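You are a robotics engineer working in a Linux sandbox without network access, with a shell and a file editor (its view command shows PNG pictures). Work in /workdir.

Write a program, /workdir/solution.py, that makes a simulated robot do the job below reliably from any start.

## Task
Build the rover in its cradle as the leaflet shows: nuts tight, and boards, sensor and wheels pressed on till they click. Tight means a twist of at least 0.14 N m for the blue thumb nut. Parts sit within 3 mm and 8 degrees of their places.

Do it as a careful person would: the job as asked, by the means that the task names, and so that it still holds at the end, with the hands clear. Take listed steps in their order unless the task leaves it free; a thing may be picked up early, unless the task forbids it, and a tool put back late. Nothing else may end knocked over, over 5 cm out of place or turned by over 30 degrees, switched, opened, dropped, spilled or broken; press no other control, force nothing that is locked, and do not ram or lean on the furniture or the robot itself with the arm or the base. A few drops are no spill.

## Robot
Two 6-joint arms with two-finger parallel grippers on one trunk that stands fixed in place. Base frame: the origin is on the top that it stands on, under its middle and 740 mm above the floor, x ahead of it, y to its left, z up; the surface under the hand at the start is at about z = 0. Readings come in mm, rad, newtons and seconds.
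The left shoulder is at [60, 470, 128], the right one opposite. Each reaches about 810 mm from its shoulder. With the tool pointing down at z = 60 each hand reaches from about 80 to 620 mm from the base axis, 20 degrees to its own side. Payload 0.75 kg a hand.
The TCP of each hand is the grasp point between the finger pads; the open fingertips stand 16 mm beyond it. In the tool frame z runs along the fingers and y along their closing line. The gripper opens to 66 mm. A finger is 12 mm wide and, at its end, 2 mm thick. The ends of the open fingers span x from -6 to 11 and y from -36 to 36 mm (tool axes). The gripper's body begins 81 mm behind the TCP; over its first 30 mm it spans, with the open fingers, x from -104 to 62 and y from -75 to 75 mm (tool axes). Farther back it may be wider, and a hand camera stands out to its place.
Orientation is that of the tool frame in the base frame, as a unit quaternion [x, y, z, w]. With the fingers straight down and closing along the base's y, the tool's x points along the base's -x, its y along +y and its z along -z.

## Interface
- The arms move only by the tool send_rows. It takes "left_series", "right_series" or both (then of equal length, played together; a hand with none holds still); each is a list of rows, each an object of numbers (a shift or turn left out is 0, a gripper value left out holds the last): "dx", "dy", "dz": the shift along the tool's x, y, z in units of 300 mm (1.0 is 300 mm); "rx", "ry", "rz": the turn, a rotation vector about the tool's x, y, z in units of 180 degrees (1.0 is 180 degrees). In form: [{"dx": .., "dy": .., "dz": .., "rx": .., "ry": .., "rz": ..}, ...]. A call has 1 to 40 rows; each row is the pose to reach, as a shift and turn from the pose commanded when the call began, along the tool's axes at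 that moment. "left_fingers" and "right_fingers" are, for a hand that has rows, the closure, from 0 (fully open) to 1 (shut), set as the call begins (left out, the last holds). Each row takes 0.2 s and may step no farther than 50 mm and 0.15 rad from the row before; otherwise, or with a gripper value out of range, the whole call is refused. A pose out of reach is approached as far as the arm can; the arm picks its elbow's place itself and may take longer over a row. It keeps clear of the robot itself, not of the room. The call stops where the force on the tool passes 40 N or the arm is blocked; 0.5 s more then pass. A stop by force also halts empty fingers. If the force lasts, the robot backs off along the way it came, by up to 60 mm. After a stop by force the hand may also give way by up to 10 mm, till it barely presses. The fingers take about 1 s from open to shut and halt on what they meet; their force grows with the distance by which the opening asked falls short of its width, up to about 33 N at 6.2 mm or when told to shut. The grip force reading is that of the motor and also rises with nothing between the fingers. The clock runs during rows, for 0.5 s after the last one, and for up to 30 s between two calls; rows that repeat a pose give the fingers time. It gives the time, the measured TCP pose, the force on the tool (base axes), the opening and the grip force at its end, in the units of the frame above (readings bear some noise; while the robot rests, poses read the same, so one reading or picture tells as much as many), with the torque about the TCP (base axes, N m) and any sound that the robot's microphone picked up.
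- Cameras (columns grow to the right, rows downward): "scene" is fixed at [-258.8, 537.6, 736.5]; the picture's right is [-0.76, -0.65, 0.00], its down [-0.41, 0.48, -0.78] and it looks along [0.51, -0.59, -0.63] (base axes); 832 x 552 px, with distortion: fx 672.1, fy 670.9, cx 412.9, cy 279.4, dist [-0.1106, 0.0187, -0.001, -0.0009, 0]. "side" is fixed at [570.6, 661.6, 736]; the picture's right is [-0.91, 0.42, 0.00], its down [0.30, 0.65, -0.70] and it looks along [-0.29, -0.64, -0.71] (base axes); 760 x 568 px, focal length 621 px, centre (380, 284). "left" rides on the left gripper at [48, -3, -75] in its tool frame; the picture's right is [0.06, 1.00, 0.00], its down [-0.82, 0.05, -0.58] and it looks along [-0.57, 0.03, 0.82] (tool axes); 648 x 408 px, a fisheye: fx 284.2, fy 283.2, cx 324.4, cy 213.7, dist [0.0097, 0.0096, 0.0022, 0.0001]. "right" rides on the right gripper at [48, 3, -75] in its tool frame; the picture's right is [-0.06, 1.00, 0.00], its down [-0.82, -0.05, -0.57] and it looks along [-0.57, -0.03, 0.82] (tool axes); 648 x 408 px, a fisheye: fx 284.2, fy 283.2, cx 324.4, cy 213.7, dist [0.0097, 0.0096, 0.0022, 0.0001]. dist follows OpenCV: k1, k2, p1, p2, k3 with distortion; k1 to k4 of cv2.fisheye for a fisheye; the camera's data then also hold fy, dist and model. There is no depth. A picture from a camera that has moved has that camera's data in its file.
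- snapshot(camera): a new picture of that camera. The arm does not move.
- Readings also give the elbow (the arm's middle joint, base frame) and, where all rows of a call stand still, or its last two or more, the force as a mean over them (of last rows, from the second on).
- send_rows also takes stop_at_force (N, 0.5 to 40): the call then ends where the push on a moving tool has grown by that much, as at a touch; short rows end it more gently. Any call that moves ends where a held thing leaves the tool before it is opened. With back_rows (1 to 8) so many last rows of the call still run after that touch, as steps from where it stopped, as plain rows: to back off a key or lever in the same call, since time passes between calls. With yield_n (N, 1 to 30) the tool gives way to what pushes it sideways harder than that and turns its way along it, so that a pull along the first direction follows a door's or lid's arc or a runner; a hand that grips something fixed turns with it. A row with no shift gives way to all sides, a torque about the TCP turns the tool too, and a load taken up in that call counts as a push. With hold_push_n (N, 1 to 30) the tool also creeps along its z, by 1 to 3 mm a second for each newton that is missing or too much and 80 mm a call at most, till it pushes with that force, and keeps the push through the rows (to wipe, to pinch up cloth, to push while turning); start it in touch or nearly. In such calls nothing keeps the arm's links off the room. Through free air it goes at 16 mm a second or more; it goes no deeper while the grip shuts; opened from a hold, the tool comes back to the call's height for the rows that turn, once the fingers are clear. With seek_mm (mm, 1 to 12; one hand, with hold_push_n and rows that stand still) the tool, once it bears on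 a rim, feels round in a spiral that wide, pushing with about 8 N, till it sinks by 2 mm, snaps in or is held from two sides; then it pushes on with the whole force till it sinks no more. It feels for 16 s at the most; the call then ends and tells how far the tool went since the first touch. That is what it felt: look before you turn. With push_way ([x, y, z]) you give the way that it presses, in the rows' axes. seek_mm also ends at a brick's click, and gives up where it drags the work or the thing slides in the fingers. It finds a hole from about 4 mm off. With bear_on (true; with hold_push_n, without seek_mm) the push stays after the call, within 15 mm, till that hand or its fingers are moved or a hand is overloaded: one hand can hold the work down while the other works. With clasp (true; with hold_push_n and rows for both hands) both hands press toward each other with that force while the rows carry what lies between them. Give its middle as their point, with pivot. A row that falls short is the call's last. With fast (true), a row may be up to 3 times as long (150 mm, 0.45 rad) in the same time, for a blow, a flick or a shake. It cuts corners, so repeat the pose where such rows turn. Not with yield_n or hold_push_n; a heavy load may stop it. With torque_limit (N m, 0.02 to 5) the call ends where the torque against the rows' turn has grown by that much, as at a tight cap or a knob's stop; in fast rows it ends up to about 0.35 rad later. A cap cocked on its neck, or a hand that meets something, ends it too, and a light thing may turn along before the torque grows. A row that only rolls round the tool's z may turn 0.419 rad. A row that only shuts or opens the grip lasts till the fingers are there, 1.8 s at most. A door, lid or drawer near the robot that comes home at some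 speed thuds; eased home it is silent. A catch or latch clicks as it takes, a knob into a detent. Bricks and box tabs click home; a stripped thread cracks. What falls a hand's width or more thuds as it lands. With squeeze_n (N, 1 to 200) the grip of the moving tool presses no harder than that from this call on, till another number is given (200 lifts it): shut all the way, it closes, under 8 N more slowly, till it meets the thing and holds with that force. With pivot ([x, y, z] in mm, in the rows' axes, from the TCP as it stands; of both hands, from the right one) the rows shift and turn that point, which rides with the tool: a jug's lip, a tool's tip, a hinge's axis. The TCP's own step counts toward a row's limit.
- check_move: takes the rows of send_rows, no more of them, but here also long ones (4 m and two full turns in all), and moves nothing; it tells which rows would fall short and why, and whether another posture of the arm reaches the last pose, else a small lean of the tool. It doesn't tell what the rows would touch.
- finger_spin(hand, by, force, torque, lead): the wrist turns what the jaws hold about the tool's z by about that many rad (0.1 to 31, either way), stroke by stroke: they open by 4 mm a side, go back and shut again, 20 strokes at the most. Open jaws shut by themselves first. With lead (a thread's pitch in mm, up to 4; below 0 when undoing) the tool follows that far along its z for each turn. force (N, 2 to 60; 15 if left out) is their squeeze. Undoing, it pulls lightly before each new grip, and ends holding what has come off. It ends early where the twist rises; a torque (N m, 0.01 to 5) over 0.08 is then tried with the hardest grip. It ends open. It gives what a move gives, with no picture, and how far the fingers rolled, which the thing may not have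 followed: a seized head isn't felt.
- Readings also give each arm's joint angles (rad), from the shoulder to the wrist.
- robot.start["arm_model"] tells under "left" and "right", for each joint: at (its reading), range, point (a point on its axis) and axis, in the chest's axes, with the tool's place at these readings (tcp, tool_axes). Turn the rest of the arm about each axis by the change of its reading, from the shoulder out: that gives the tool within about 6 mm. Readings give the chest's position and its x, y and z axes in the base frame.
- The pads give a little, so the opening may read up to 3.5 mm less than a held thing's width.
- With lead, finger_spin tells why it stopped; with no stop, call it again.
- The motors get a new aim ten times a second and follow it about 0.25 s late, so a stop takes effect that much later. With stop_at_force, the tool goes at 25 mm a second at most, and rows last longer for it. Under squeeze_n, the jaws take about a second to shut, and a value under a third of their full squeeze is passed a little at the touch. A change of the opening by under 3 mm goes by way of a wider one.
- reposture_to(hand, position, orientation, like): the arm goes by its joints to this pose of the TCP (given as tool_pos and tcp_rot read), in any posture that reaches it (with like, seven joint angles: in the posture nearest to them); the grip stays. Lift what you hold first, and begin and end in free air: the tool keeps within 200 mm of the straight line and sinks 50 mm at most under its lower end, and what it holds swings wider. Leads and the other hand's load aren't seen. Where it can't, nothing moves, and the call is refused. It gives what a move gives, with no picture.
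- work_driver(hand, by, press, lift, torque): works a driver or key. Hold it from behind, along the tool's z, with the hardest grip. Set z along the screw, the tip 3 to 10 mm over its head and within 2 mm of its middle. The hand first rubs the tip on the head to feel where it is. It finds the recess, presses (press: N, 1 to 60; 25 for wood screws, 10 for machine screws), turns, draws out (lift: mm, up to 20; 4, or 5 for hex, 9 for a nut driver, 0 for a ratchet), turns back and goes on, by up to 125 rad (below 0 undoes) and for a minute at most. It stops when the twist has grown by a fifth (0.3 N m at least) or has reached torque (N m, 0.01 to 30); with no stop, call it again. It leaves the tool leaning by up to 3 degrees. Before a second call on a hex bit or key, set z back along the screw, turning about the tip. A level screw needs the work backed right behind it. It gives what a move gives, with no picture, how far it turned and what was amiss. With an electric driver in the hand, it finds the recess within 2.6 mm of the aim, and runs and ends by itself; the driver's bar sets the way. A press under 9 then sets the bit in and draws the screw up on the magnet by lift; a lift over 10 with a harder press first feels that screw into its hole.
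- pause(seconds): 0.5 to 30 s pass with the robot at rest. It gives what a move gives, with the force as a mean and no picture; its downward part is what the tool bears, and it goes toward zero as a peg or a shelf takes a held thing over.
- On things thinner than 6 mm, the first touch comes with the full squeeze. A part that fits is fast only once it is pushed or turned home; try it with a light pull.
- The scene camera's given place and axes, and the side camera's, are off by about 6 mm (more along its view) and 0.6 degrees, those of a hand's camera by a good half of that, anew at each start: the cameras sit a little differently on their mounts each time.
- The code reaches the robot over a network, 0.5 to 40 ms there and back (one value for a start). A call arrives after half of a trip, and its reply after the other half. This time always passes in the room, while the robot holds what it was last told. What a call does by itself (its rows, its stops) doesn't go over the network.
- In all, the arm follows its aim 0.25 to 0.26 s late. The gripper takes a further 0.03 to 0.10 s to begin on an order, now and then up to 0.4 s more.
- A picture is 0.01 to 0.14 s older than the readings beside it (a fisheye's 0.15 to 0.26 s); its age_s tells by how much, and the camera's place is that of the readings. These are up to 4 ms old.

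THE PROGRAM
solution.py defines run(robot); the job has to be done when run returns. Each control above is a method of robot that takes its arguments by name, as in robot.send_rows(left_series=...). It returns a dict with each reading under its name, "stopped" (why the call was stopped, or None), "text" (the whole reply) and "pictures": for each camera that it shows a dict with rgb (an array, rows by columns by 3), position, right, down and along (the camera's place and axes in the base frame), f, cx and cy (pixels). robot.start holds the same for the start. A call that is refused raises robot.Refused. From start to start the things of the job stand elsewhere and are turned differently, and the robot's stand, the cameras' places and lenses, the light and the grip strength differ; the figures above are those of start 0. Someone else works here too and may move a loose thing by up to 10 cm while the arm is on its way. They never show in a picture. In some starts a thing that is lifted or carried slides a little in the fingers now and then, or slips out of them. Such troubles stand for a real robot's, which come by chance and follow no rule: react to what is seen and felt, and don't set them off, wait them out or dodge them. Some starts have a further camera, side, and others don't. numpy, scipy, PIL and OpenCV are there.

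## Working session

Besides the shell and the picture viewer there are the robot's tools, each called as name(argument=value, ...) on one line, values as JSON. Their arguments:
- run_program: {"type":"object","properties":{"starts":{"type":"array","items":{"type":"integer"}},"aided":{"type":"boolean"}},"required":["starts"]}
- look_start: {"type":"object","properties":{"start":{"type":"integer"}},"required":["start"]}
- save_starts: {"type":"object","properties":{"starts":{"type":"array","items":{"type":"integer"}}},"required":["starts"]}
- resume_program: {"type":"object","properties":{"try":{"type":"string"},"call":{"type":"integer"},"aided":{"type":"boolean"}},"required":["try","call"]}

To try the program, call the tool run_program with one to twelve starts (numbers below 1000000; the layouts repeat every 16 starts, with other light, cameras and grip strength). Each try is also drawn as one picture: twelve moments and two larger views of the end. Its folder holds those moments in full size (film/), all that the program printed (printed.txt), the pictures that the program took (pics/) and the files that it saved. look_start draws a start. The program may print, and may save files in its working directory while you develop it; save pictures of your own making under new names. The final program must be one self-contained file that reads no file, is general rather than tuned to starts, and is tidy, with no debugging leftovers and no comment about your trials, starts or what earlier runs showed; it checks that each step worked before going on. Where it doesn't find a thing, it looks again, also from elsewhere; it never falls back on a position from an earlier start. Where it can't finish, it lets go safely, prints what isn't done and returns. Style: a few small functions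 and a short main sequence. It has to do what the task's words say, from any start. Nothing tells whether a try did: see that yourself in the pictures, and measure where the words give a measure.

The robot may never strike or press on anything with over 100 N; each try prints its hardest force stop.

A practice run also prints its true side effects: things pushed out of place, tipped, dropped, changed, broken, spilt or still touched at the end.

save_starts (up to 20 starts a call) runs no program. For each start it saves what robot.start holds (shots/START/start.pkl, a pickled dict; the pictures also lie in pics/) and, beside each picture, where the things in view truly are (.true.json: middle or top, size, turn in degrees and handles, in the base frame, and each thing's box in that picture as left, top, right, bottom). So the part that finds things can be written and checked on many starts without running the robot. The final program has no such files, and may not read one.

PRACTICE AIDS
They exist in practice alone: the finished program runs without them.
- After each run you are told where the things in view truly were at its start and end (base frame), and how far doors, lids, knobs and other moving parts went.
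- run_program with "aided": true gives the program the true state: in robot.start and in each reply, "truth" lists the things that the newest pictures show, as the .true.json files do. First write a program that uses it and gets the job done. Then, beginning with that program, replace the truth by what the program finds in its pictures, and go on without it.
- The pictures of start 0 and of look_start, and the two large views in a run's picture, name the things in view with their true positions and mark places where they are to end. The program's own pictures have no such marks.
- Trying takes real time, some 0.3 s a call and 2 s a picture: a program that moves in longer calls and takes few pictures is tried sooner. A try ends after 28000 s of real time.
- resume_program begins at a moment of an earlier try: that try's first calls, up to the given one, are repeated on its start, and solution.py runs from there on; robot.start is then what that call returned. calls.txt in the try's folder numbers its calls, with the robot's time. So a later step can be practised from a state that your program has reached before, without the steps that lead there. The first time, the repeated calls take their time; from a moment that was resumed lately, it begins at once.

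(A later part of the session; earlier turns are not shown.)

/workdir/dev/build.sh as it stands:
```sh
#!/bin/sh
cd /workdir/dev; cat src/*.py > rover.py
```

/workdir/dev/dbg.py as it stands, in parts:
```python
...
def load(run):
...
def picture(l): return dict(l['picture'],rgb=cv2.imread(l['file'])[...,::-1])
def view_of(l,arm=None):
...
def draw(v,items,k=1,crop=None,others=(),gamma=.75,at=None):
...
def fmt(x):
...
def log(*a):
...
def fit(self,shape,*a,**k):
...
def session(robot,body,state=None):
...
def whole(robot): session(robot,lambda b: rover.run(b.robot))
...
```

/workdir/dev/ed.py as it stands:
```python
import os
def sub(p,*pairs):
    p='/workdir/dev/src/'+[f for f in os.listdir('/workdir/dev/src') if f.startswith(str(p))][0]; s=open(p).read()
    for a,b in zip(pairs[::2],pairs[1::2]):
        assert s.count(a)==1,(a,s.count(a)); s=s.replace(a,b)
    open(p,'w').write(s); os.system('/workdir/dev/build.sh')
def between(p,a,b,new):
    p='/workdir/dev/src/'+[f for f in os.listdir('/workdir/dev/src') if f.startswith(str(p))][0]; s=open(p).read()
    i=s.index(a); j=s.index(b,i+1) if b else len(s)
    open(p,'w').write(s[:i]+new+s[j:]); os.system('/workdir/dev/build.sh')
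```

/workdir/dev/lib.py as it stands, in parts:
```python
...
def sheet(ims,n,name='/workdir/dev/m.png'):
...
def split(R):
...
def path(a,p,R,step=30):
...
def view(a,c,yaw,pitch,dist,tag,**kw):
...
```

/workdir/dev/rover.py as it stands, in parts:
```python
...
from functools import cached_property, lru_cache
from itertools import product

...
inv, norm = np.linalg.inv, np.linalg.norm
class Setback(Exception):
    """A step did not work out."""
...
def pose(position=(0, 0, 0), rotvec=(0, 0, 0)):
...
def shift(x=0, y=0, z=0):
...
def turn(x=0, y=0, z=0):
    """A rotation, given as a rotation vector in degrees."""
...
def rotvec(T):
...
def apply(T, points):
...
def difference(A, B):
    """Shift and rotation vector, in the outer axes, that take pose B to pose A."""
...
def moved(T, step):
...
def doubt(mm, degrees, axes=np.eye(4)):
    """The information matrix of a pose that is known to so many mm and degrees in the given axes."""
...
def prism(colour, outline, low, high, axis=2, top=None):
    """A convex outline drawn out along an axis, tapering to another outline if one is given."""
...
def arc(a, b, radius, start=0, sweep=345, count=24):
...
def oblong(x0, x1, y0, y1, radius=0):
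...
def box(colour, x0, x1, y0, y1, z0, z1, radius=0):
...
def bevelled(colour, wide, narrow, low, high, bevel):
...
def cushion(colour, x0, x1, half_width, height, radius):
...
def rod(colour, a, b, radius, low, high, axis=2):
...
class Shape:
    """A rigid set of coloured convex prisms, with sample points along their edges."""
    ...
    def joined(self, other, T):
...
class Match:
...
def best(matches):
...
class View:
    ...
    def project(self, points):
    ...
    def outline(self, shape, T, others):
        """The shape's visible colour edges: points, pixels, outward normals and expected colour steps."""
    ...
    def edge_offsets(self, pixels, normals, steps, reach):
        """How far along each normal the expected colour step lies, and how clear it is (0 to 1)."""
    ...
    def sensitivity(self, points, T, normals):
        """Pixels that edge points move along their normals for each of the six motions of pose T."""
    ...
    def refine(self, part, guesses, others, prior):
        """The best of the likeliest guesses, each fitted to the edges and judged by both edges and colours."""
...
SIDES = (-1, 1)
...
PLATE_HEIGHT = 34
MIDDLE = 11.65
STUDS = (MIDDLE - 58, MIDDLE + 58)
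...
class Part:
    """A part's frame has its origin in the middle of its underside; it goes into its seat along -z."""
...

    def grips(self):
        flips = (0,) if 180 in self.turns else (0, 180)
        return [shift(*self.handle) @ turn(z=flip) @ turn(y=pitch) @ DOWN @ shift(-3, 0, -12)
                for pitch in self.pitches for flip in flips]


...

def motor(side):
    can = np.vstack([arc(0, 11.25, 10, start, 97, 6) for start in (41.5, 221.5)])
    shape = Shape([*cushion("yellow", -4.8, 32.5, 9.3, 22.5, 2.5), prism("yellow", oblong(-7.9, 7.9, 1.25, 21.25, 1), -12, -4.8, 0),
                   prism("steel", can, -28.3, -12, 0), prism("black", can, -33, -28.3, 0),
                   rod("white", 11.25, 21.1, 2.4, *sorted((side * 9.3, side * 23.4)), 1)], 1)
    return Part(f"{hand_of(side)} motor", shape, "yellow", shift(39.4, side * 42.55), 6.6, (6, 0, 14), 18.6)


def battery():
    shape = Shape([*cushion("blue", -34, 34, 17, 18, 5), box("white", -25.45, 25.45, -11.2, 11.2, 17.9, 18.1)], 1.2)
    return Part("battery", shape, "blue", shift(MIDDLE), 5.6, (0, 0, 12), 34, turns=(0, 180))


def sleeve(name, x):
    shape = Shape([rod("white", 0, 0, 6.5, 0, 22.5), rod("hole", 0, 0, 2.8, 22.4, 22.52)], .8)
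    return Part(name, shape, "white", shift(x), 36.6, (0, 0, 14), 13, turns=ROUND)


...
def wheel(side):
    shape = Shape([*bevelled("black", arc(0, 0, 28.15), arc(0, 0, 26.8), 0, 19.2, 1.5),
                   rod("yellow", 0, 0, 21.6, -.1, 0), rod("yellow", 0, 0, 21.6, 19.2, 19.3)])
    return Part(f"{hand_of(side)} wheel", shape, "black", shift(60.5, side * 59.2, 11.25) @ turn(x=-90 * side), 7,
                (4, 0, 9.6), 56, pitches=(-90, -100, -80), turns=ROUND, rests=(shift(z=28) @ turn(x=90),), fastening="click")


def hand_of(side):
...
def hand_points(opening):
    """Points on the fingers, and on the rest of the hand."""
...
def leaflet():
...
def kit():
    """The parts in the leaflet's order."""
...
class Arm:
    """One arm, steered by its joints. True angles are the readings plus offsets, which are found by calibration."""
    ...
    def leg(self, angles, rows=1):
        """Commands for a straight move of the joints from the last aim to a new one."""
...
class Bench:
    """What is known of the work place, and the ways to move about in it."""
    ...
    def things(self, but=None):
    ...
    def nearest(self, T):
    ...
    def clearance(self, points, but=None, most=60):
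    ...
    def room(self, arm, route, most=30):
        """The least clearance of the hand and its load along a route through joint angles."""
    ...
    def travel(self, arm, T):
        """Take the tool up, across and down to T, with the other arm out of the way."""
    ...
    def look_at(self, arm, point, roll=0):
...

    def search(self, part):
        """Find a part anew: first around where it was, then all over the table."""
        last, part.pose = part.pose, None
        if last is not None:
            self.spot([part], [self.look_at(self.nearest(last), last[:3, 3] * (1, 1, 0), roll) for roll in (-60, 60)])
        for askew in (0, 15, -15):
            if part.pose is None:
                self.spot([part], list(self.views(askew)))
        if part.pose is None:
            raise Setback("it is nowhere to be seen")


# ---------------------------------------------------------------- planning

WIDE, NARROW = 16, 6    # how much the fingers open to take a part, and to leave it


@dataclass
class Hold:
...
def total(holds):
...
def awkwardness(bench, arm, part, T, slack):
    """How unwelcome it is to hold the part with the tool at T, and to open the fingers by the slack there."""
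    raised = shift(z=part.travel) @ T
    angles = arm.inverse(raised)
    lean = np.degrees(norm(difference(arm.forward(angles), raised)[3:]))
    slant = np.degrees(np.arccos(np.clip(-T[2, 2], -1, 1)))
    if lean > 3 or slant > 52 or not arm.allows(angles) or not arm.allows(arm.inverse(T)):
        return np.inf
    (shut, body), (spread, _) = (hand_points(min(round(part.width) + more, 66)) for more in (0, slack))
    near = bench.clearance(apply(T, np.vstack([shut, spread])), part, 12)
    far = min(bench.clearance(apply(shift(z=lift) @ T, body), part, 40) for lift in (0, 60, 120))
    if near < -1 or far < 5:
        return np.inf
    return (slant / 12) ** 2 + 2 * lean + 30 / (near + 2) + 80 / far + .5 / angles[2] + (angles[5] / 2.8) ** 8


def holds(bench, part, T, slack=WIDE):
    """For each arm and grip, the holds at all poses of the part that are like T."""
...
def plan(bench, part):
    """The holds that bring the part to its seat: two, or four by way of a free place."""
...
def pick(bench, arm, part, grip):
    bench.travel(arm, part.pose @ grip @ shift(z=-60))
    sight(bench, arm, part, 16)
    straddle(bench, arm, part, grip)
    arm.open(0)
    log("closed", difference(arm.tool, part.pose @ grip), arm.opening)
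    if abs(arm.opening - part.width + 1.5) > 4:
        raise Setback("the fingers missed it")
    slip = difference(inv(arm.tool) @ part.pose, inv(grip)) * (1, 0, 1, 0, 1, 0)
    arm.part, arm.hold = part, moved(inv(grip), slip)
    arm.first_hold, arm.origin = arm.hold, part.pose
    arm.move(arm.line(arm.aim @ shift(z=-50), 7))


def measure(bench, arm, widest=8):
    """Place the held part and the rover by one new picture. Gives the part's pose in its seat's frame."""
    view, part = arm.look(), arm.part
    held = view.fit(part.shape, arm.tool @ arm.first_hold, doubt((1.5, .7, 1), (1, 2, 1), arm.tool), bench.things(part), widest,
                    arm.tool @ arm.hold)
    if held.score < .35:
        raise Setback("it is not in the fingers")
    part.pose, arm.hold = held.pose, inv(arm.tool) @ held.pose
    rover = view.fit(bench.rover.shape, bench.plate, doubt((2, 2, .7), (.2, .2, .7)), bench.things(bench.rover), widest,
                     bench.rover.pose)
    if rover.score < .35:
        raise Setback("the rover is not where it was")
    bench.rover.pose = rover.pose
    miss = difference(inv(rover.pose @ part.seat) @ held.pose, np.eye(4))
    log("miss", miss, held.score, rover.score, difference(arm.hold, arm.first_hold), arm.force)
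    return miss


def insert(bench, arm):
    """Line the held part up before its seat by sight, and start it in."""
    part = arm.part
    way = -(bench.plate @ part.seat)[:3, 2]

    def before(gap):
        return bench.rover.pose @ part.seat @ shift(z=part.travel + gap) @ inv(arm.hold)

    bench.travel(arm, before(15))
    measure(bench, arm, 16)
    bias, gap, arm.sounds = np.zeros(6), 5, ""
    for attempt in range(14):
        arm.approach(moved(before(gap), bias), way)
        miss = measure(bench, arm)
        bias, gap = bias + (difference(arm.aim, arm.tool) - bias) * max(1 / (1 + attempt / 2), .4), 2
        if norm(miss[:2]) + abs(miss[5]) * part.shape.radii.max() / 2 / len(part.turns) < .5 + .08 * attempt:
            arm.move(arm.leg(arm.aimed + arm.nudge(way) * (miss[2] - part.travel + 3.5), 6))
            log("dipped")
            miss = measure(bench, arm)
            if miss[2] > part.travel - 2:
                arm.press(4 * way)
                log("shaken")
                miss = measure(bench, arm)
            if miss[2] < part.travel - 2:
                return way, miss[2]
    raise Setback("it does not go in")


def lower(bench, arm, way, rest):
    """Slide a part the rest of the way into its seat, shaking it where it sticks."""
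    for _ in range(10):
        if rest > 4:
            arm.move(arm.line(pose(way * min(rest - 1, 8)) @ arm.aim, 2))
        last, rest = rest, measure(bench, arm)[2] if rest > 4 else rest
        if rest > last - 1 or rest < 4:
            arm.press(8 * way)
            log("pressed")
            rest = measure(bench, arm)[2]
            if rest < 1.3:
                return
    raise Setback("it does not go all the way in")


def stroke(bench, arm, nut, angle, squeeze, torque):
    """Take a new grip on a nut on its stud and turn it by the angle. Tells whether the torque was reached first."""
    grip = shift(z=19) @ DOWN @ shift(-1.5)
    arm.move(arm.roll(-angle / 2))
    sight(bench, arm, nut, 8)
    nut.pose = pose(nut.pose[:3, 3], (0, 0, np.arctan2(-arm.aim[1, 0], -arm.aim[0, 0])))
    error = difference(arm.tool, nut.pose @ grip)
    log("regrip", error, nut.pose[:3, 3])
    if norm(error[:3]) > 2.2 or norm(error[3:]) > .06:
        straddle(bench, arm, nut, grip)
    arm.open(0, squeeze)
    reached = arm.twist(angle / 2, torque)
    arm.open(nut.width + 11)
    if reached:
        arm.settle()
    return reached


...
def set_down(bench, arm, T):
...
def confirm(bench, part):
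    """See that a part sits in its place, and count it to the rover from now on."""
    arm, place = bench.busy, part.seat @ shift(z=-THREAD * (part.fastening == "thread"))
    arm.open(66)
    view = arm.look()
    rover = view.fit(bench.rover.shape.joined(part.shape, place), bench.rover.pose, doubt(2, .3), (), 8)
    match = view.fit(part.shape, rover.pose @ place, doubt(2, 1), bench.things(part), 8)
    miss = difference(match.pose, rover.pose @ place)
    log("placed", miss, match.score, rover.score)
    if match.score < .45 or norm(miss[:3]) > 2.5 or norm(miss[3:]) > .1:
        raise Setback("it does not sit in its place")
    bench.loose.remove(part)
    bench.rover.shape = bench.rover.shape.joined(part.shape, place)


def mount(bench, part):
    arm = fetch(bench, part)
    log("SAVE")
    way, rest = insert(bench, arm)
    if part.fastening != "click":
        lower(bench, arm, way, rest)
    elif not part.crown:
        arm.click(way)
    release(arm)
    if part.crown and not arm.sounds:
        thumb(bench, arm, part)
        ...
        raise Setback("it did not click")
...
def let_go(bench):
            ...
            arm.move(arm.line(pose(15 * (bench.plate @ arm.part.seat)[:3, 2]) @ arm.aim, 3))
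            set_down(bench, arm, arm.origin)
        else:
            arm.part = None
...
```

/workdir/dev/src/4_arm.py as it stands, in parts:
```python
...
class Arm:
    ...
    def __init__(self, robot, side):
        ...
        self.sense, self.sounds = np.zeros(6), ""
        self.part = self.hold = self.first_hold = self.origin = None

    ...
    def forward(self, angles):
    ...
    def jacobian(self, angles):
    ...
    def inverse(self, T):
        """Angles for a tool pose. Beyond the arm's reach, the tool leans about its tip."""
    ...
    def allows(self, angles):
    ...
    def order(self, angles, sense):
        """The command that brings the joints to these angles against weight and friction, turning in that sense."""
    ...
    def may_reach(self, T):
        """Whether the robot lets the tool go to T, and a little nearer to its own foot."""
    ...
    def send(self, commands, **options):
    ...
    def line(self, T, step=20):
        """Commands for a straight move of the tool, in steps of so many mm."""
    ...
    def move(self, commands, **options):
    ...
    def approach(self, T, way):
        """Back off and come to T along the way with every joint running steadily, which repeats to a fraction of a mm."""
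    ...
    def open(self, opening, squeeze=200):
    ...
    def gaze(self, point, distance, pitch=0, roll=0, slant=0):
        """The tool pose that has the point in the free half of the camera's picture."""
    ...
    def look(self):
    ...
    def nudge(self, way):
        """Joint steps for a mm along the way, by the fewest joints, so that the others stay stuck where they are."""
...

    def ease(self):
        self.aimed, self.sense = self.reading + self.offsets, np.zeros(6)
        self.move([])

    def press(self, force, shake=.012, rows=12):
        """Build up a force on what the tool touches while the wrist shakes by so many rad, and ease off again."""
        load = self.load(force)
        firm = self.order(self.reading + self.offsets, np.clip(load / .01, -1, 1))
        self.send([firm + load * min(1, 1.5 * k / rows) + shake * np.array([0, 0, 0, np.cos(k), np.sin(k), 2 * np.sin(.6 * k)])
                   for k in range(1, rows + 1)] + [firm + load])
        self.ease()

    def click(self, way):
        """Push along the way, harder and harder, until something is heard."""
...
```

View /workdir/dev/m.png

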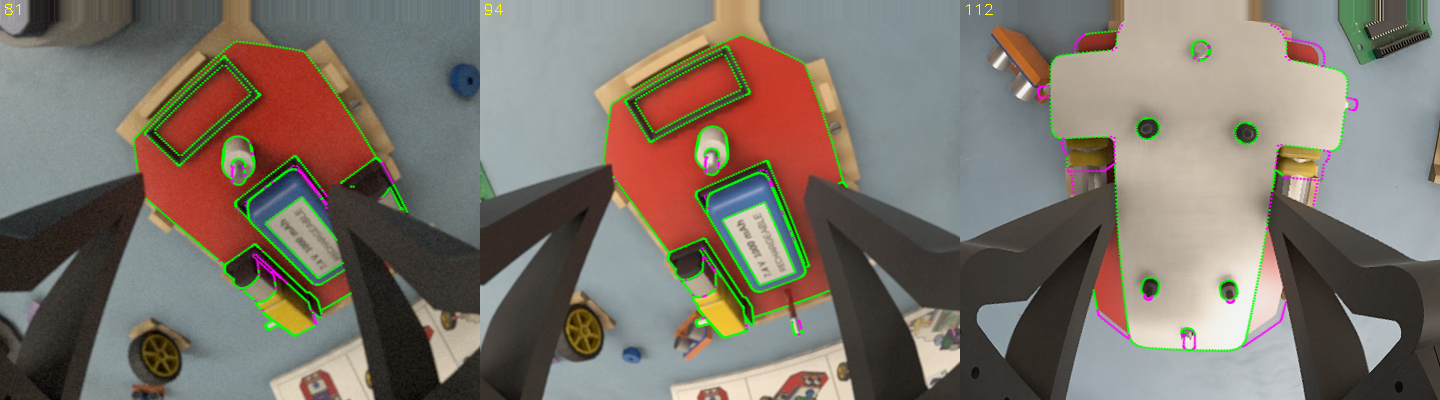

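```bash
cd /workdir/dev; python3 -c "
from dbg import *
L=load('038_start0'); b=pickle.load(open('../runs/038_start0/state356.pkl','rb')); print([np.degrees(a.offsets) for a in b.arms], b.plate[:3,3])
for i in range(106,113): print(L[i]['reading'].round(3).tolist(), L[i]['tool'][:3,3], fmt(difference(L[i]['fits'][1][1],b.plate)), [t['centre'] for t in L[i]['truth'] if 'deck' in t['name'] or 'chass' in t['name']])
for r in (1,2,10,11,15):
    import glob
    b=pickle.load(open(sorted(glob.glob(f'../runs/038_start{r}/state*.pkl'))[0],'rb')); print(r,[np.degrees(a.offsets).round(1) for a in b.arms], b.plate[:3,3])
"
```

```text
[array([-0.04, -0.17,  0.26,  0.48, -0.06, -2.55]), array([-0.82,  0.15, -0.24,  2.11,  0.51,  0.82])] [336.36 -59.07  34.  ]
[-1.112, 0.985, 0.405, 0.122, 1.632, 2.011] [346.29 -58.29 101.88] [0.1 0.2 0.7 -0.0 0.0 0.7] [[349.0, -59.0, 92.0], [338.0, -60.0, 45.0]]
[-1.111, 1.026, 0.394, 0.122, 1.634, 2.011] [346.74 -57.92  80.49] [-0.0 0.2 0.5 0.1 -0.0 0.6] [[349.0, -59.0, 71.0], [338.0, -60.0, 45.0]]
[-1.115, 0.991, 0.408, 0.131, 1.626, 2.014] [346.91 -58.82  97.55] [0.1 -0.0 0.3 -0.0 -0.1 0.6] [[349.0, -60.0, 88.0], [338.0, -60.0, 45.0]]
[-1.115, 1.012, 0.396, 0.133, 1.635, 2.011] [346.58 -58.01  88.44] [0.1 -0.0 0.6 -0.0 -0.1 0.3] [[349.0, -59.0, 79.0], [338.0, -60.0, 45.0]]
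[-1.114, 1.026, 0.351, 0.134, 1.656, 2.018] [348.41 -59.02  94.06] [0.3 -0.2 0.4 -0.0 -0.1 0.2] [[351.0, -60.0, 84.0], [338.0, -60.0, 45.0]]
[-1.115, 1.012, 0.403, 0.133, 1.627, 2.023] [346.9  -58.59  86.62] [0.1 -0.0 0.6 0.0 -0.1 -0.1] [[349.0, -59.0, 77.0], [338.0, -60.0, 45.0]]
[-1.114, 1.035, 0.403, 0.131, 1.616, 2.023] [347.88 -59.24  73.08] [-0.9 -0.6 -0.3 -0.1 0.1 0.4] [[350.0, -60.0, 64.0], [338.0, -60.0, 45.0]]
1 [array([-1.8, -0.2,  0.3,  2.3,  1.5, -2. ]), array([-0.6,  0.2, -0.3, -0.3, -1.7, -6.2])] [340.07 -13.75  34.  ]
2 [array([-0.5, -0.3,  0.1,  2.5,  0.4,  1.7]), array([ 0.2, -0.4,  0.6,  0.5,  1.5, -1.3])] [284.98  42.75  34.  ]
10 [array([-0.5,  0.3, -0.4, -0.9,  0.3, -0.6]), array([-2.8,  0.8, -0.7,  6.3, -4. ,  1.6])] [195.24 -10.72  34.  ]
11 [array([ 0.3,  0.3, -0. , -0.9, -0.3, -3.3]), array([ 0.5,  0.4, -0.2,  0.4,  1.2,  2.5])] [188.87  40.17  34.  ]
15 [array([ 0.4,  0.2, -0. , -0.8, -1. , -1.7]), array([ 0.1,  0.1, -0.2,  0.4,  0.1, -2.2])] [290.71 -59.54  34.  ]
```

```bash
cd /workdir/dev; python3 - <<'E'
from ed import *
sub(6,'.5 / angles[2]','(angles[2] - .19) ** -2')
E
cat > t4.py <<'E'
from dbg import *
Arm.may_reach=lambda s,T:True; Arm.open=lambda *a:None
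class V: 
    def bare(s,p): return True
def world(s):
    T=lay.things(s); b=Bench(None,kit()); b.overview=[V()]
    get=lambda n:[t for t in T if n in t['name']]
    c=get('chassis')[0]['centre']; b.plate=b.rover.pose=shift(c[0],c[1],34)
    l=get('leaflet')[0]; b.leaflet.pose=shift(*l['centre'][:2])@turn(z=l['yaw']+90)@shift(-90)
    for p in b.loose:
        k=p.name.split()[-1]; c=sorted(get('gear' if k=='motor' else k),key=lambda t:t['centre'][1 if k in('motor','wheel') else 0])
        if not c: print('missing',p.name); continue
        t=c[-(p.name.split()[0] in('left','rear'))]; U=shift(*t['centre'][:2])@turn(z=t['yaw'])
        p.pose={'right motor':U@turn(z=-4)@shift(1,7),'left motor':U@turn(z=184)@shift(1,-7),'deck':U@turn(z=90)@shift(z=t['centre'][2]-7),
          'right wheel':U@shift(0,9.6,28)@turn(x=90),'left wheel':U@shift(0,-9.6,28)@turn(x=-90)}.get(p.name,U@turn(z=90))
    return b
if __name__=='__main__':
  for s in map(int,sys.argv[1:]):
    b=world(s); out=[]
    for p in list(b.loose):
        try:
            r=plan(b,p); h=r[-1]; q=h.arm.inverse(h.pose@h.grip)
            if total(r)>25 or len(r)>2: out.append(f"{p.name}:{'>'.join(h.arm.name[0] for h in r[::2])} {[round(h.cost) for h in r]} e{q[2]:.1f}")
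        except Setback: out.append(f'{p.name}: NONE {p.pose[:2,3].round()}')
        except TypeError: pass
        b.loose.remove(p); b.rover.shape=b.rover.shape.joined(p.shape,p.seat)
    print(s,'; '.join(out),flush=True)
E
time (python3 t4.py 0 1 2 3 4 5 6 7 & python3 t4.py 8 9 10 11 12 13 14 15; wait)
```

```text
8 battery:l [8, 19] e0.7
0 battery:r [11, 16] e1.5; deck:l [10, 16] e0.7
9 battery: NONE [ 97. -24.]
1 battery:l [17, 17] e1.1
10 
2 
11 battery:l [17, 10] e1.6
12 
3 
13 battery:l [14, 12] e0.8
4 battery:l [13, 20] e0.7
5 battery:l [13, 19] e0.7
14 battery:l [33, 21] e1.3
15 
6 
7 
real	1m58.771s
user	3m36.565s
sys	0m0.236s
```

```bash
cd /workdir/dev; python3 - <<'E'
from t4 import *
for s in (9,14,11):
    b=world(s)
    for p in b.loose[:2]: b.rover.shape=b.rover.shape.joined(p.shape,p.seat)
    del b.loose[:2]; p=b.loose[0]; print(s,p.pose[:2,3],rotvec(p.pose)[2]*57.3)
    S,T=holds(b,p,p.pose),holds(b,p,b.plate@p.seat,6)
    for x,y,pitch in zip(S,T,list(p.pitches)*2): print(' ',x[0].arm.name,pitch,[f'{h.cost:.0f}' for h in x+y])
E
```

```text
9 [ 97. -24.] 83.0061138955983
  right -40 ['inf', 'inf', '29', 'inf']
  right -30 ['inf', 'inf', '22', 'inf']
  right -20 ['inf', 'inf', '17', '25']
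  right -10 ['inf', 'inf', '13', '15']
  right 0 ['inf', 'inf', '11', '11']
  right 10 ['inf', 'inf', '15', '13']
  right 20 ['inf', 'inf', '29', '17']
  right 30 ['inf', 'inf', 'inf', '21']
  left -40 ['inf', 'inf', '29', 'inf']
  left -30 ['inf', 'inf', '23', 'inf']
  left -20 ['inf', 'inf', '18', '47']
  left -10 ['inf', 'inf', '14', '19']
  left 0 ['inf', 'inf', '12', '12']
  left 10 ['inf', 'inf', '20', '13']
  left 20 ['inf', 'inf', 'inf', '17']
  left 30 ['inf', 'inf', 'inf', '21']
14 [390. 132.] -11.000810275320262
  right -40 ['inf', 'inf', '29', 'inf']
  right -30 ['inf', 'inf', '22', 'inf']
  right -20 ['inf', 'inf', '17', '25']
  right -10 ['inf', 'inf', '13', '15']
  right 0 ['inf', 'inf', '11', '11']
  right 10 ['inf', 'inf', '15', '13']
  right 20 ['inf', 'inf', '29', '17']
  right 30 ['inf', 'inf', 'inf', '21']
  left -40 ['inf', '44', '29', 'inf']
  left -30 ['inf', 'inf', '23', 'inf']
  left -20 ['inf', 'inf', '18', '47']
  left -10 ['inf', 'inf', '14', '19']
  left 0 ['inf', 'inf', '12', '12']
  left 10 ['inf', 'inf', '20', '13']
  left 20 ['inf', 'inf', 'inf', '17']
  left 30 ['33', 'inf', 'inf', '21']
11 [ 31. 310.] 169.01244877537488
  right -40 ['inf', 'inf', '29', '32']
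  right -30 ['inf', 'inf', '23', '24']
  right -20 ['inf', 'inf', '17', '18']
  right -10 ['inf', 'inf', '13', '14']
  right 0 ['inf', 'inf', '11', '11']
  right 10 ['inf', 'inf', '13', '13']
  right 20 ['inf', 'inf', '18', '20']
  right 30 ['inf', 'inf', '23', 'inf']
  left -40 ['29', 'inf', '29', '29']
  left -30 ['inf', 'inf', '22', '23']
  left -20 ['inf', 'inf', '17', '17']
  left -10 ['inf', 'inf', '13', '13']
  left 0 ['17', '17', '10', '10']
  left 10 ['20', '20', '12', '13']
  left 20 ['inf', 'inf', '16', '19']
  left 30 ['inf', 'inf', '21', 'inf']
```

```bash
cd /workdir/dev; cat > src/6_plan.py <<'E'
# ---------------------------------------------------------------- planning

WIDE, NARROW = 14, 6    # how much the fingers open to take a part, and to leave it


@dataclass
class Hold:
    """An arm's grip (the tool's pose in the part's frame) on a part that has a certain pose."""
    arm: Arm
    grip: np.ndarray
    pose: np.ndarray
    cost: float

    @cached_property
    def allowed(self):
        return self.arm.may_reach(self.pose @ self.grip)


def total(route):
    return sum(hold.cost for hold in route)


def awkwardness(bench, arm, part, T, slack):
    """How unwelcome it is to hold the part with the tool at T, and to open the fingers by the slack there."""
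    slant, raised = np.degrees(np.arccos(np.clip(-T[2, 2], -1, 1))), shift(z=part.travel) @ T
    if slant > 56:
        return np.inf
    angles = arm.inverse(raised)
    lean = np.degrees(norm(difference(arm.forward(angles), raised)[3:]))
    if lean > 3 or not arm.allows(angles) or not arm.allows(arm.inverse(T)):
        return np.inf
    (shut, body), (spread, _) = (hand_points(min(round(part.width) + more, 66)) for more in (0, slack))
    near = bench.clearance(apply(T, np.vstack([shut, spread])), part, 12)
    far = min(bench.clearance(apply(shift(z=lift) @ T, body), part, 40) for lift in (0, 60, 120))
    if near < -1 or far < 5:
        return np.inf
    return (slant / 12) ** 2 + 2 * lean + 30 / (near + 2) + 120 / far + (angles[2] - .19) ** -2 + (angles[5] / 2.8) ** 8


def holds(bench, part, T, takes, slack=WIDE):
    """For each take (an arm and a grip), the possible holds at all poses of the part that are like T, the best first."""
    likes = [T @ turn(z=angle) for angle in part.turns]
    groups = [[Hold(arm, grip, like, awkwardness(bench, arm, part, like @ grip, slack)) for like in likes] for arm, grip in takes]
    return [sorted((hold for hold in group if hold.cost < np.inf), key=lambda hold: hold.cost) for group in groups]


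def carries(sources, targets):
    """The pairs of holds that share a take, the best first."""
    return sorted(([start, ends[0]] for starts, ends in zip(sources, targets) if ends for start in starts), key=total)


def free_spots(bench, part):
    """Places on the table with room for the part, nearest to both arms first."""
    size = norm(part.shape.points[:, :2], axis=1).max() + 20
    disc = np.vstack([np.c_[arc(0, 0, radius), np.zeros(24)] for radius in np.arange(size, 0, -8)])
    spots = [(x, y) for x in range(100, 460, 40) for y in range(-340, 341, 40)
             if bench.clearance(disc + (x, y, 10), part) > 10 and any(view.bare(disc + (x, y, 0)) for view in bench.overview)]
    return sorted(spots, key=lambda spot: max(norm(arm.shoulder[:2] - spot) for arm in bench.arms))


def relays(bench, part, takes, targets):
    """Routes by way of a free place, to which a grip that leans aside will do."""
    rough = holds(bench, part, part.pose, product(bench.arms, part.grips(range(-30, 31, 10))))
    sources = sorted((hold for group in rough for hold in group), key=lambda hold: hold.cost)
    sources = list(islice((hold for hold in sources if hold.allowed), 4))
    spots = free_spots(bench, part)
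    for spot, yaw in product(spots[:4] + spots[4::8], range(0, 360 // len(part.turns), 45)):
        stop = shift(*spot) @ turn(z=yaw) @ part.rests[0]
        there = carries([[hold] for hold in sources], holds(bench, part, stop, [(hold.arm, hold.grip) for hold in sources]))
        if there:
            yield from (there[0] + onward for onward in carries(holds(bench, part, stop, takes), targets)[:1])


def plan(bench, part):
    """The holds that bring the part to its seat: two, or four by way of a free place."""
    for arm in bench.arms:
        arm.open(part.width + WIDE)
    takes = list(product(bench.arms, part.grips()))
    targets = holds(bench, part, bench.plate @ part.seat, takes, NARROW)
    direct = carries(holds(bench, part, part.pose, takes), targets)
    routes = list(islice((route for route in direct if route[0].allowed), 1))
    if not routes or total(routes[0]) > 45:
        routes += relays(bench, part, takes, targets)
    if not routes:
        raise Setback("no arm can bring it to its place")
    return min(routes, key=total)


E
python3 - <<'E'
from ed import *
sub(1,'import product','import islice, product')
sub(3,'def grips(self):','def grips(self, leans=(0,)):','''turn(z=flip) @ turn(y=pitch) @ DOWN @ shift(-3, 0, -12)
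                for pitch in self.pitches for flip in flips]''','''turn(z=flip) @ turn(y=pitch) @ turn(x=lean) @ DOWN @ shift(-3, 0, -12)
                for pitch, flip, lean in product(self.pitches, flips, leans)]''')
E
sed -i 's/e{q\[2\]:.1f}")/e{q[2]:.1f} {(r[0].grip)[:3,2]} {r[1].pose[:2,3]}")/' t4.py; time python3 t4.py 1 9 14 | cut -c1-400
cat > ../solution.py <<'E'
import sys; sys.path.insert(0,'/workdir/dev')
from ex import *
def body(b):
    for a in b.arms:
        a.open(66)
        for x in (40,-10):
          for d,pitch,roll,slant in [(150,p,r,0) for r in (-150,-100,-50,0,50,100,150) for p in (0,-25)]+[(130,15,0,0),(150,-10,0,30),(150,-10,0,-30)]:
            q=a.inverse(a.gaze(apply(b.plate,(x,0,10)),d,pitch,roll,slant))
            if a.allows(q) and b.room(a,[q]*2)>=15 and (x==40 or pitch==0): b.travel(a,a.forward(q)); a.look()
def run(robot): session(robot,body,('038_start0',345))
E
```

```text
1 battery:l [20, 18] e1.1 [-0.34  0.   -0.94] [350.65 -10.  ]
9 battery:r>r [11, 8, 6, 12] e1.0 [ 0.    0.17 -0.98] [ 100. -220.]
14 battery:l>l [12, 9, 6, 13] e0.8 [-0.17  0.17 -0.97] [100. 260.]
real	0m44.712s
user	0m44.578s
sys	0m0.092s
```

resume_program(try="038_start0", call=345, aided=true)

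```text
start 0: the program ran to its end; ended at 664 s after 90 calls; force stops 0; side effects: none; picture: runs/041_start0/film.png
truly, at the start (base frame, mm): gear motor middle [257.0, 181.0, 11.0], turned 155.0 degrees; spacer sleeve middle [252.0, 122.0, 11.0], turned -116.0 degrees; gear motor middle [246.0, -209.0, 11.0], turned -27.0 degrees; spacer sleeve middle [195.0, 13.0, 11.0], turned 32.0 degrees; battery pack middle [138.0, 156.0, 9.0], turned 18.0 degrees; rover deck middle [489.0, 297.0, 12.0], turned -171.0 degrees; rover wheel middle [390.0, 135.0, 27.0], turned 0.0 degrees; blue thumb nut middle [430.0, -403.0, 7.0], turned -14.0 degrees; rover wheel middle [390.0, -255.0, 27.0], turned 0.0 degrees; blue thumb nut middle [512.0, -75.0, 7.0], turned -144.0 degrees; rover controller board middle [472.0, -173.0, 5.0], turned -146.0 degrees; motor shield middle [493.0, -333.0, 10.0], turned 145.0 degrees; distance sensor middle [418.0, 40.0, 14.0], turned -140.0 degrees; rover chassis middle [339.0, -60.0, 45.0], turned -90.0 degrees; rover leaflet middle [649.0, -95.0, 133.0], turned -90.0 degrees
truly, at the end (base frame, mm): gear motor middle [376.0, -10.0, 45.0], turned 176.0 degrees; spacer sleeve middle [407.0, -59.0, 45.0], turned -129.0 degrees; gear motor middle [377.0, -109.0, 45.0], turned 5.0 degrees; spacer sleeve middle [292.0, -60.0, 45.0], turned -30.0 degrees; battery pack middle [349.0, -59.0, 43.0], turned -89.0 degrees; rover deck middle [489.0, 297.0, 12.0], turned -171.0 degrees; rover wheel middle [390.0, 135.0, 27.0], turned 0.0 degrees; blue thumb nut middle [430.0, -403.0, 7.0], turned -14.0 degrees; rover wheel middle [390.0, -255.0, 27.0], turned 0.0 degrees; blue thumb nut middle [512.0, -75.0, 7.0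], turned -144.0 degrees; rover controller board middle [472.0, -173.0, 5.0], turned -146.0 degrees; motor shield middle [493.0, -333.0, 10.0], turned 145.0 degrees; distance sensor middle [418.0, 40.0, 14.0], turned -140.0 degrees; rover chassis middle [338.0, -60.0, 45.0], turned -89.0 degrees; rover leaflet middle [649.0, -95.0, 133.0], turned -90.0 degrees
```

```bash
cd /workdir/dev; cat > cal2.py <<'E'
from dbg import *
def calib(mk,par,V,Ts,reaches=(5,3,3,2,2,2),sig=.7,extra=None):
    """bundle: shape params + one pose per view; samples are tied to prism vertices by barycentric weights"""
    keys=list(par); x0=np.array([par[k] for k in keys],float); x=x0.copy(); n=len(x)
    verts=lambda x:[np.vstack(p[1:]) for p in mk(**dict(zip(keys,x)))]
    for reach in reaches:
        sh=Shape(mk(**dict(zip(keys,x))),1.2); v0=verts(x); dv=[[(a-b)/.01 for a,b in zip(verts(x+.01*d),v0)] for d in np.eye(n)]
        D=np.zeros((len(sh.points),3,n))
        for k,v in enumerate(v0):
            idx=np.flatnonzero(sh.owner==k); m=len(v)//2; r=np.arange(m); A=np.r_[r,r+m,r]; B=np.r_[(r+1)%m,(r+1)%m+m,r+m]
            if not len(idx): continue
            e=v[B]-v[A]; t=np.clip(((sh.points[idx,None]-v[A])*e).sum(2)/((e*e).sum(1)+1e-9),0,1); j=norm(v[A]+t[...,None]*e-sh.points[idx,None],axis=2).argmin(1); t=t[np.arange(len(idx)),j][:,None,None]
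            dk=np.stack([d[k] for d in dv],2); D[idx]=dk[A[j]]*(1-t)+dk[B[j]]*t
        from scipy.spatial import cKDTree; tree=cKDTree(sh.points)
        H=np.eye(n)/sig**2; g=(x0-x)/sig**2; back=[]; res=[]
        for v,T in zip(V,Ts):
            P,px,N,st=v.outline(sh,T,()); off,cl=v.edge_offsets(px,N,st,reach); J=v.sensitivity(P,T,N); i=tree.query(apply(inv(T),P))[1]
            K=np.einsum('ij,ijk->ik',J[:,:3]@T[:3,:3],D[i]); s=max(reach*.3,.5); w=cl/(1+(off/s/1.5)**2)**2/(3*s)**2
            A=inv(J.T@(J*w[:,None])+doubt(5,2)); Bm=J.T@(K*w[:,None]); b=J.T@(w*off)
            H+=K.T@(K*w[:,None])-Bm.T@A@Bm; g+=K.T@(w*off)-Bm.T@A@b; back.append((A,Bm,b)); res+=list(off[cl>.3])
        dx=np.linalg.solve(H,g); x+=dx; Ts=[moved(T,A@(b-Bm@dx)) for T,(A,Bm,b) in zip(Ts,back)]
        print(reach,np.median(np.abs(res)).round(3),np.mean(np.abs(res)<1).round(3),end='; ')
    print('\n'+' '.join(f'{k}={v:.2f}'+(f'(±{s:.1f})' if s>.15 else '') for k,v,s in zip(keys,x,np.diag(inv(H))**.5)))
    return dict(zip(keys,x)),Ts
def put(P,T): return [(c,apply(T,a),apply(T,b)) for c,a,b in P]
def pocket2(x0,x1,y0,y1,h,wall,cw,ch):
    y0,y1=sorted((y0,y1)); section=np.array([(wall,0),(0,0),(0,h-ch),(cw,h),(wall,h)])
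    return ([prism("black",section*[s,1]+[y,0],x0-wall,x1+wall,0) for s,y in zip(SIDES,(y0,y1))]+[prism("black",(section*[s,1]+[x,0])[:,::-1],y0-wall,y1+wall,1) for s,x in zip(SIDES,(x0,x1))])
def cush(colour,x0,x1,w,z0,z1,r):
    cut=.586*r; return bevelled(colour,oblong(x0,x1,-w,w,r),oblong(x0+cut,x1-cut,cut-w,w-cut,r-cut),z0,z1,cut)
def asm(**k):
    from types import SimpleNamespace as S; p=S(**k)
    o=np.vstack([[(p.fx,p.W),(-86.5,p.fy),(-86.5,-p.fy),(p.fx,-p.W)],arc(86.5-p.rr,p.rr-p.W,p.rr,-90,90,5),arc(86.5-p.rr,p.W-p.rr,p.rr,0,90,5)])
    P=[prism('red',o,-p.t,0),*pocket2(p.s0,p.s1,-p.sw,p.sw,p.sh,p.wall,p.cw,p.ch),*pocket2(p.b0,p.b1,-p.bw,p.bw,p.bh,p.wall,p.cw,p.ch)]
    can=np.vstack([arc(0,p.h/2,p.mr,s+p.ma,180-2*p.ma,6) for s in (0,180)])
    for s,x,n in zip(SIDES,(p.st0,p.st1),'RL'):
        P+=[*pocket2(6.05,72.25,s*32.9,s*52.2,p.mh,p.mwall,p.cw,p.ch),box('black',61.8,73.9,s*28.8,s*31.2,0,15.4),rod('vague',x,0,2.2,0,28.6),rod('steel',x,0,p.str,28.6,p.sth)]
        P+=put([*cush('yellow',p.g0,p.L,p.w,0,p.h,p.r),prism('yellow',oblong(-p.nw,p.nw,p.h/2-p.nh,p.h/2+p.nh,p.nr),p.n0,p.g0,0),prism('steel',can,p.e0,p.n0,0),prism('black',can,-p.L,p.e0,0),rod('white',p.h/2,p.sx,p.sr,*sorted((s*p.w,s*p.sl)),1)],shift(k['x'+n],s*k['y'+n])@turn(z=k['a'+n]))
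        P+=put([rod('white',0,0,p.R,0,p.H),rod('hole',0,0,p.hr,p.H-.1,p.H+.02)],shift(x+k['u'+n],k['v'+n]))
    return P+put([*cush('blue',-p.BL,p.BL,p.BW,0,p.BH,p.Br),box('white',-p.lx,p.lx,-p.ly,p.ly,p.BH-.1,p.BH+.1)],shift(p.bx,p.by)@turn(z=p.ba))
if __name__=='__main__':
    par=dict(fx=-63.5,fy=33.9,W=55,rr=5.8,t=4.3,s0=-81.85,s1=-63.1,sw=23.35,sh=4.5,wall=2.4,cw=1.15,ch=1.7,b0=-22.95,b1=46.25,bw=17.6,bh=5.6,mh=6.6,mwall=2.6,st0=-46.35,st1=69.65,str=2.5,sth=36.5,
      h=22.5,mr=10,ma=41.5,g0=-4.6,L=32.7,w=9.3,r=2.5,nw=8.5,nh=10,nr=1.5,n0=-11.8,e0=-28.1,sx=21.3,sr=2.4,sl=23.4,R=6.5,H=22.5,hr=2.8,BL=34,BW=17,BH=18,Br=5,lx=25.45,ly=11.2,bx=11.65,by=0,ba=0)
    for n in 'RL': par.update({'x'+n:39.15,'y'+n:42.55,'a'+n:0,'u'+n:0,'v'+n:0})
    b=pickle.load(open('../runs/038_start0/state345.pkl','rb')); V=[view_of(l) for l in load('041_start0')]
    M=[v.fit(b.rover.shape,b.plate,doubt(4,2),(),16) for v in V]; print(len(V),np.round([m.score for m in M],1))
    par,Ts=calib(asm,par,V,[m.pose for m in M]); pickle.dump((par,Ts),open('asm.pkl','wb'))
    sh=Shape(asm(**par),1.2); sheet([draw(V[i],[(sh,Ts[i])],2,(330,190),at=V[i].project(apply(Ts[i],(40,0,10)))) for i in (1,6,14,16)],2)
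E
time python3 cal2.py
```

```text
43 [0.7 0.8 0.7 0.8 0.8 0.8 0.8 0.8 0.8 0.8 0.8 0.8 0.8 0.8 0.7 0.8 0.9 0.8 0.8 0.8 0.8 0.8 0.7 0.7 0.7 0.7 0.6 0.7 0.7 0.8 0.7 0.8 0.8 0.8 0.8 0.7 0.8 0.7 0.7 0.8 0.8 0.9 0.8]
5 0.356 0.807; 3 0.175 0.915; 3 0.171 0.918; 2 0.168 0.94; 2 0.163 0.94; 2 0.161 0.941; 
fx=-63.45 fy=34.05 W=55.03 rr=6.03(±0.2) t=4.15(±0.4) s0=-81.54 s1=-63.49 sw=23.19 sh=3.50 wall=2.85 cw=0.91 ch=1.33 b0=-22.51 b1=45.63 bw=17.03 bh=5.75 mh=6.59 mwall=2.73 st0=-46.50 st1=69.60 str=2.46 sth=36.38 h=22.21 mr=9.98 ma=41.85(±0.4) g0=-4.31 L=32.49 w=9.16 r=2.23 nw=7.99 nh=9.64(±0.2) nr=1.04(±0.4) n0=-11.57 e0=-27.39 sx=21.60 sr=2.45 sl=22.81 R=6.52 H=22.60 hr=2.95 BL=33.80 BW=16.75 BH=17.85 Br=5.23 lx=25.09 ly=11.07 bx=11.03 by=0.19 ba=0.21 xR=38.41 yR=42.49 aR=-0.06 uR=-0.13 vR=0.52 xL=38.75 yL=42.53 aL=-0.62 uL=-0.39 vL=-0.18
real	0m19.443s
user	0m18.480s
sys	0m0.809s
```

View /workdir/dev/m.png

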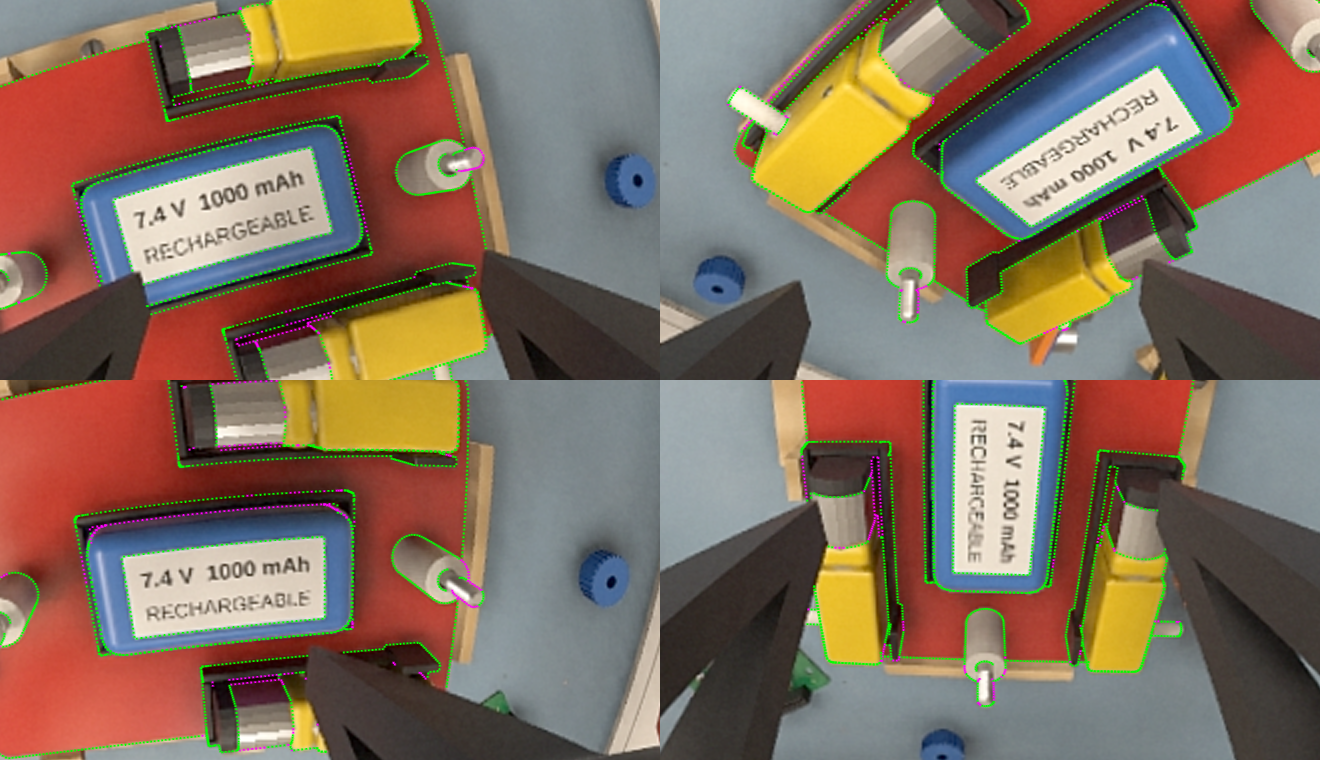

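```bash
cd /workdir/dev; python3 - <<'E'
from ed import *
between(3,'def motor','def sleeve','''def motor(side):
    can = np.vstack([arc(0, 11.1, 10, start, 96, 6) for start in (42, 222)])
    shape = Shape([*cushion("yellow", -4.3, 32.5, 9.15, 22.2, 2.2), prism("yellow", oblong(-8, 8, 1.45, 20.75, 1), -11.6, -4.3, 0),
                   prism("steel", can, -27.4, -11.6, 0), prism("black", can, -32.5, -27.4, 0),
                   rod("white", 11.1, 21.6, 2.45, *sorted((side * 9.15, side * 22.8)), 1)], 1)
    return Part(f"{hand_of(side)} motor", shape, "yellow", shift(39.1, side * 42.5), 6.6, (6, 0, 14), 18.6)


def battery():
    shape = Shape([*cushion("blue", -33.8, 33.8, 16.75, 17.85, 5.2), box("white", -25.1, 25.1, -11.05, 11.05, 17.75, 17.95)], 1.2)
    return Part("battery", shape, "blue", shift(MIDDLE), 5.6, (0, 0, 12), 34, turns=(0, 180))


''')
sub(3,'rod("white", 0, 0, 6.5, 0, 22.5), rod("hole", 0, 0, 2.8, 22.4, 22.52)','rod("white", 0, 0, 6.55, 0, 22.6), rod("hole", 0, 0, 2.95, 22.5, 22.62)',
 'MIDDLE = 11.65','MIDDLE = 11.6','side * 59.2, 11.25','side * 59, 11.1')
between(4,'    def ease','    def click','''    def ease(self):
        self.aimed, self.sense = self.reading + self.offsets, np.zeros(6)
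        self.move([])

    def press(self, way, force, shake, aside=0):
        """Build up a force on what the tool touches while the wrist shakes by up to so many rad, and ease off again."""
        load = self.load(force * way + aside)
        firm = self.order(self.reading + self.offsets, np.sign(self.nudge(way).round(5)))
        self.send([firm + load * min(k / 10, 1) + shake * np.sin(k / 6) * np.array([0, 0, 0, np.cos(k), np.sin(k), 2 * np.sin(.6 * k)])
                   for k in range(1, 20)])
        self.ease()

''')
between(7,'def measure','def stroke','''def measure(bench, arm):
    """Place the held part and the rover by one new picture. Gives the part's pose in its seat's frame."""
    part = arm.part
    for _ in range(2):
        view = arm.look()
        held = view.fit(part.shape, arm.tool @ arm.first_hold, doubt((1.5, .7, 1), (1, 2, 1), arm.tool), bench.things(part),
                        start=arm.tool @ arm.hold)
        part.pose = held.pose
        rover = best(view.fit(bench.rover.shape, bench.plate, doubt((2, 2, .7), (.2, .2, .7)), bench.things(bench.rover),
                              widest, bench.rover.pose) for widest in (8, 24))
        miss = difference(inv(rover.pose @ part.seat) @ held.pose, np.eye(4))
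        log("miss", miss, held.score, rover.score, difference(inv(arm.tool) @ held.pose, arm.first_hold))
        if min(held.score, rover.score) > .35:
            bench.rover.pose, arm.hold = rover.pose, inv(arm.tool) @ held.pose
            return miss
        arm.move([])
    raise Setback("it has moved in the fingers" if held.score < rover.score else "the rover is not where it was")


def proud(part, miss):
    """How far the highest corner of a part stands out of its seat."""
    return miss[2] + abs(part.shape.points[:, 1::-1] @ (miss[3], -miss[4])).max()


def centring(bench, part, miss):
    """A small force towards the middle of the seat."""
    return -(bench.plate @ part.seat)[:3, :2] @ np.clip(1.5 * miss[:2], -3, 3)


def insert(bench, arm, way):
    """Line the held part up before its seat by sight, and start it in."""
    part = arm.part

    def mouth():
        return bench.rover.pose @ part.seat @ shift(z=part.travel - 1) @ inv(arm.hold)

    bench.travel(arm, pose(-18 * way) @ mouth())
    measure(bench, arm)
    path = arm.jacobian(arm.aimed)[:3] @ arm.nudge(way)
    drift, bias, arm.sounds = path @ (bench.plate @ part.seat)[:3, :2], np.zeros(6), ""
    for attempt in range(14):
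        arm.approach(moved(pose(-path * (4 if attempt else 7)) @ mouth(), bias), way)
        miss = measure(bench, arm)
        bias = np.clip(bias + (difference(arm.aim, arm.tool) - bias) * max(1 / (1.5 + attempt), .3), -6, 6)
        swing = abs(miss[5]) * part.shape.radii.max() / 2 / len(part.turns)
        if norm(miss[:2] + drift * (miss[2] - part.travel + 1)) + swing < .6 + .08 * attempt:
            arm.move(arm.leg(arm.aimed + arm.nudge(way) * (miss[2] - part.travel + 3.5), 6))
            log("dipped")
            miss = measure(bench, arm)
            if miss[2] > part.travel - 2:
                arm.press(way, 3, .018, centring(bench, part, miss))
                log("shaken")
                miss = measure(bench, arm)
            if miss[2] < part.travel - 2 or arm.sounds:
                return miss
    raise Setback("it does not go in")


def lower(bench, arm, way, miss):
    """Slide a part the rest of the way into its seat, shaking it where it sticks."""
    for force in (3, 3, 5, 3, 8, 12):
        last = np.inf
        while 4 < miss[2] < last - 1:
            arm.move(arm.line(pose(way * min(miss[2] - 1, 8)) @ arm.aim, 2))
            last, miss = miss[2], measure(bench, arm)
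        arm.press(way, force, .015, centring(bench, part, miss))
        log("pressed")
        miss = measure(bench, arm)
        if miss[2] < 1.2 and proud(part, miss) < 2:
            return
    raise Setback("it does not go all the way in")


''')
sub(7,'''    way, rest = insert(bench, arm)
''','''    way = -(bench.plate @ part.seat)[:3, 2]
    miss = insert(bench, arm, way)
''','lower(bench, arm, way, rest)','lower(bench, arm, way, miss)',
'''doubt(2, 1), bench.things(part), 8)
    miss = difference(match.pose, rover.pose @ place)''','''doubt((1.5, 1.5, .8), 2), bench.things(part), 12)
    miss = difference(inv(rover.pose @ place) @ match.pose, np.eye(4))''',
'norm(miss[:3]) > 2.5 or norm(miss[3:]) > .1','norm(miss[:2]) > 2.5 or proud(part, miss) > 3.5',
'''    arm.move(arm.line(arm.aim @ shift(z=-50), 7))
''','''    arm.move(arm.line(shift(z=part.travel + 3) @ arm.aim, 4) + arm.line(arm.aim @ shift(z=-40), 8))
''','''            set_down(bench, arm, arm.origin)
''','''            set_down(bench, arm, resting_place(bench, arm))
''','arm.first_hold, arm.origin = arm.hold, part.pose','arm.first_hold = arm.hold',
'''* .7
        error''','''* .5
        error''')
sub(4,' = self.origin','')
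sub(6,'''def relays(''','''def resting_place(bench, arm):
    """A pose in which the arm can lay down what it holds."""
    part = arm.part
    stops = [shift(*spot) @ turn(z=yaw) @ part.rests[0] for spot in free_spots(bench, part)[:20] for yaw in range(0, 360, 90)]
    options = [hold for stop in stops for hold in holds(bench, part, stop, [(arm, inv(arm.hold))])[0]]
    if not options:
        raise Setback("there is no place to lay it down")
    return min(options, key=lambda hold: hold.cost).pose


def relays(''')
between(5,'    def search','','''    def search(self, part):
        """Find a part anew: where it was, around there, or anywhere on the table."""
        last, part.pose = part.pose, None
        if last is not None:
            views = [self.look_at(self.nearest(last), last[:3, 3] * (1, 1, 0), roll) for roll in (-60, 60)]
            match = best(view.refine(part, [Match(last, 1)], self.things(), doubt((4, 4, 1.5), 2)) for view in views)
            if match.score > .7:
                part.pose = match.pose
            else:
                self.spot([part], views)
        for askew in (0, 15, -15):
            if part.pose is None:
                self.spot([part], list(self.views(askew)))
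        if part.pose is None:
            raise Setback("it is nowhere to be seen")


''')
E
cat > ../solution.py <<'E'
import sys; sys.path.insert(0,'/workdir/dev')
from dbg import *
def run(robot): whole(robot)
E
cp ../solution.py whole.py; python3 -c "import dbg"
```

```text
(no output)
```

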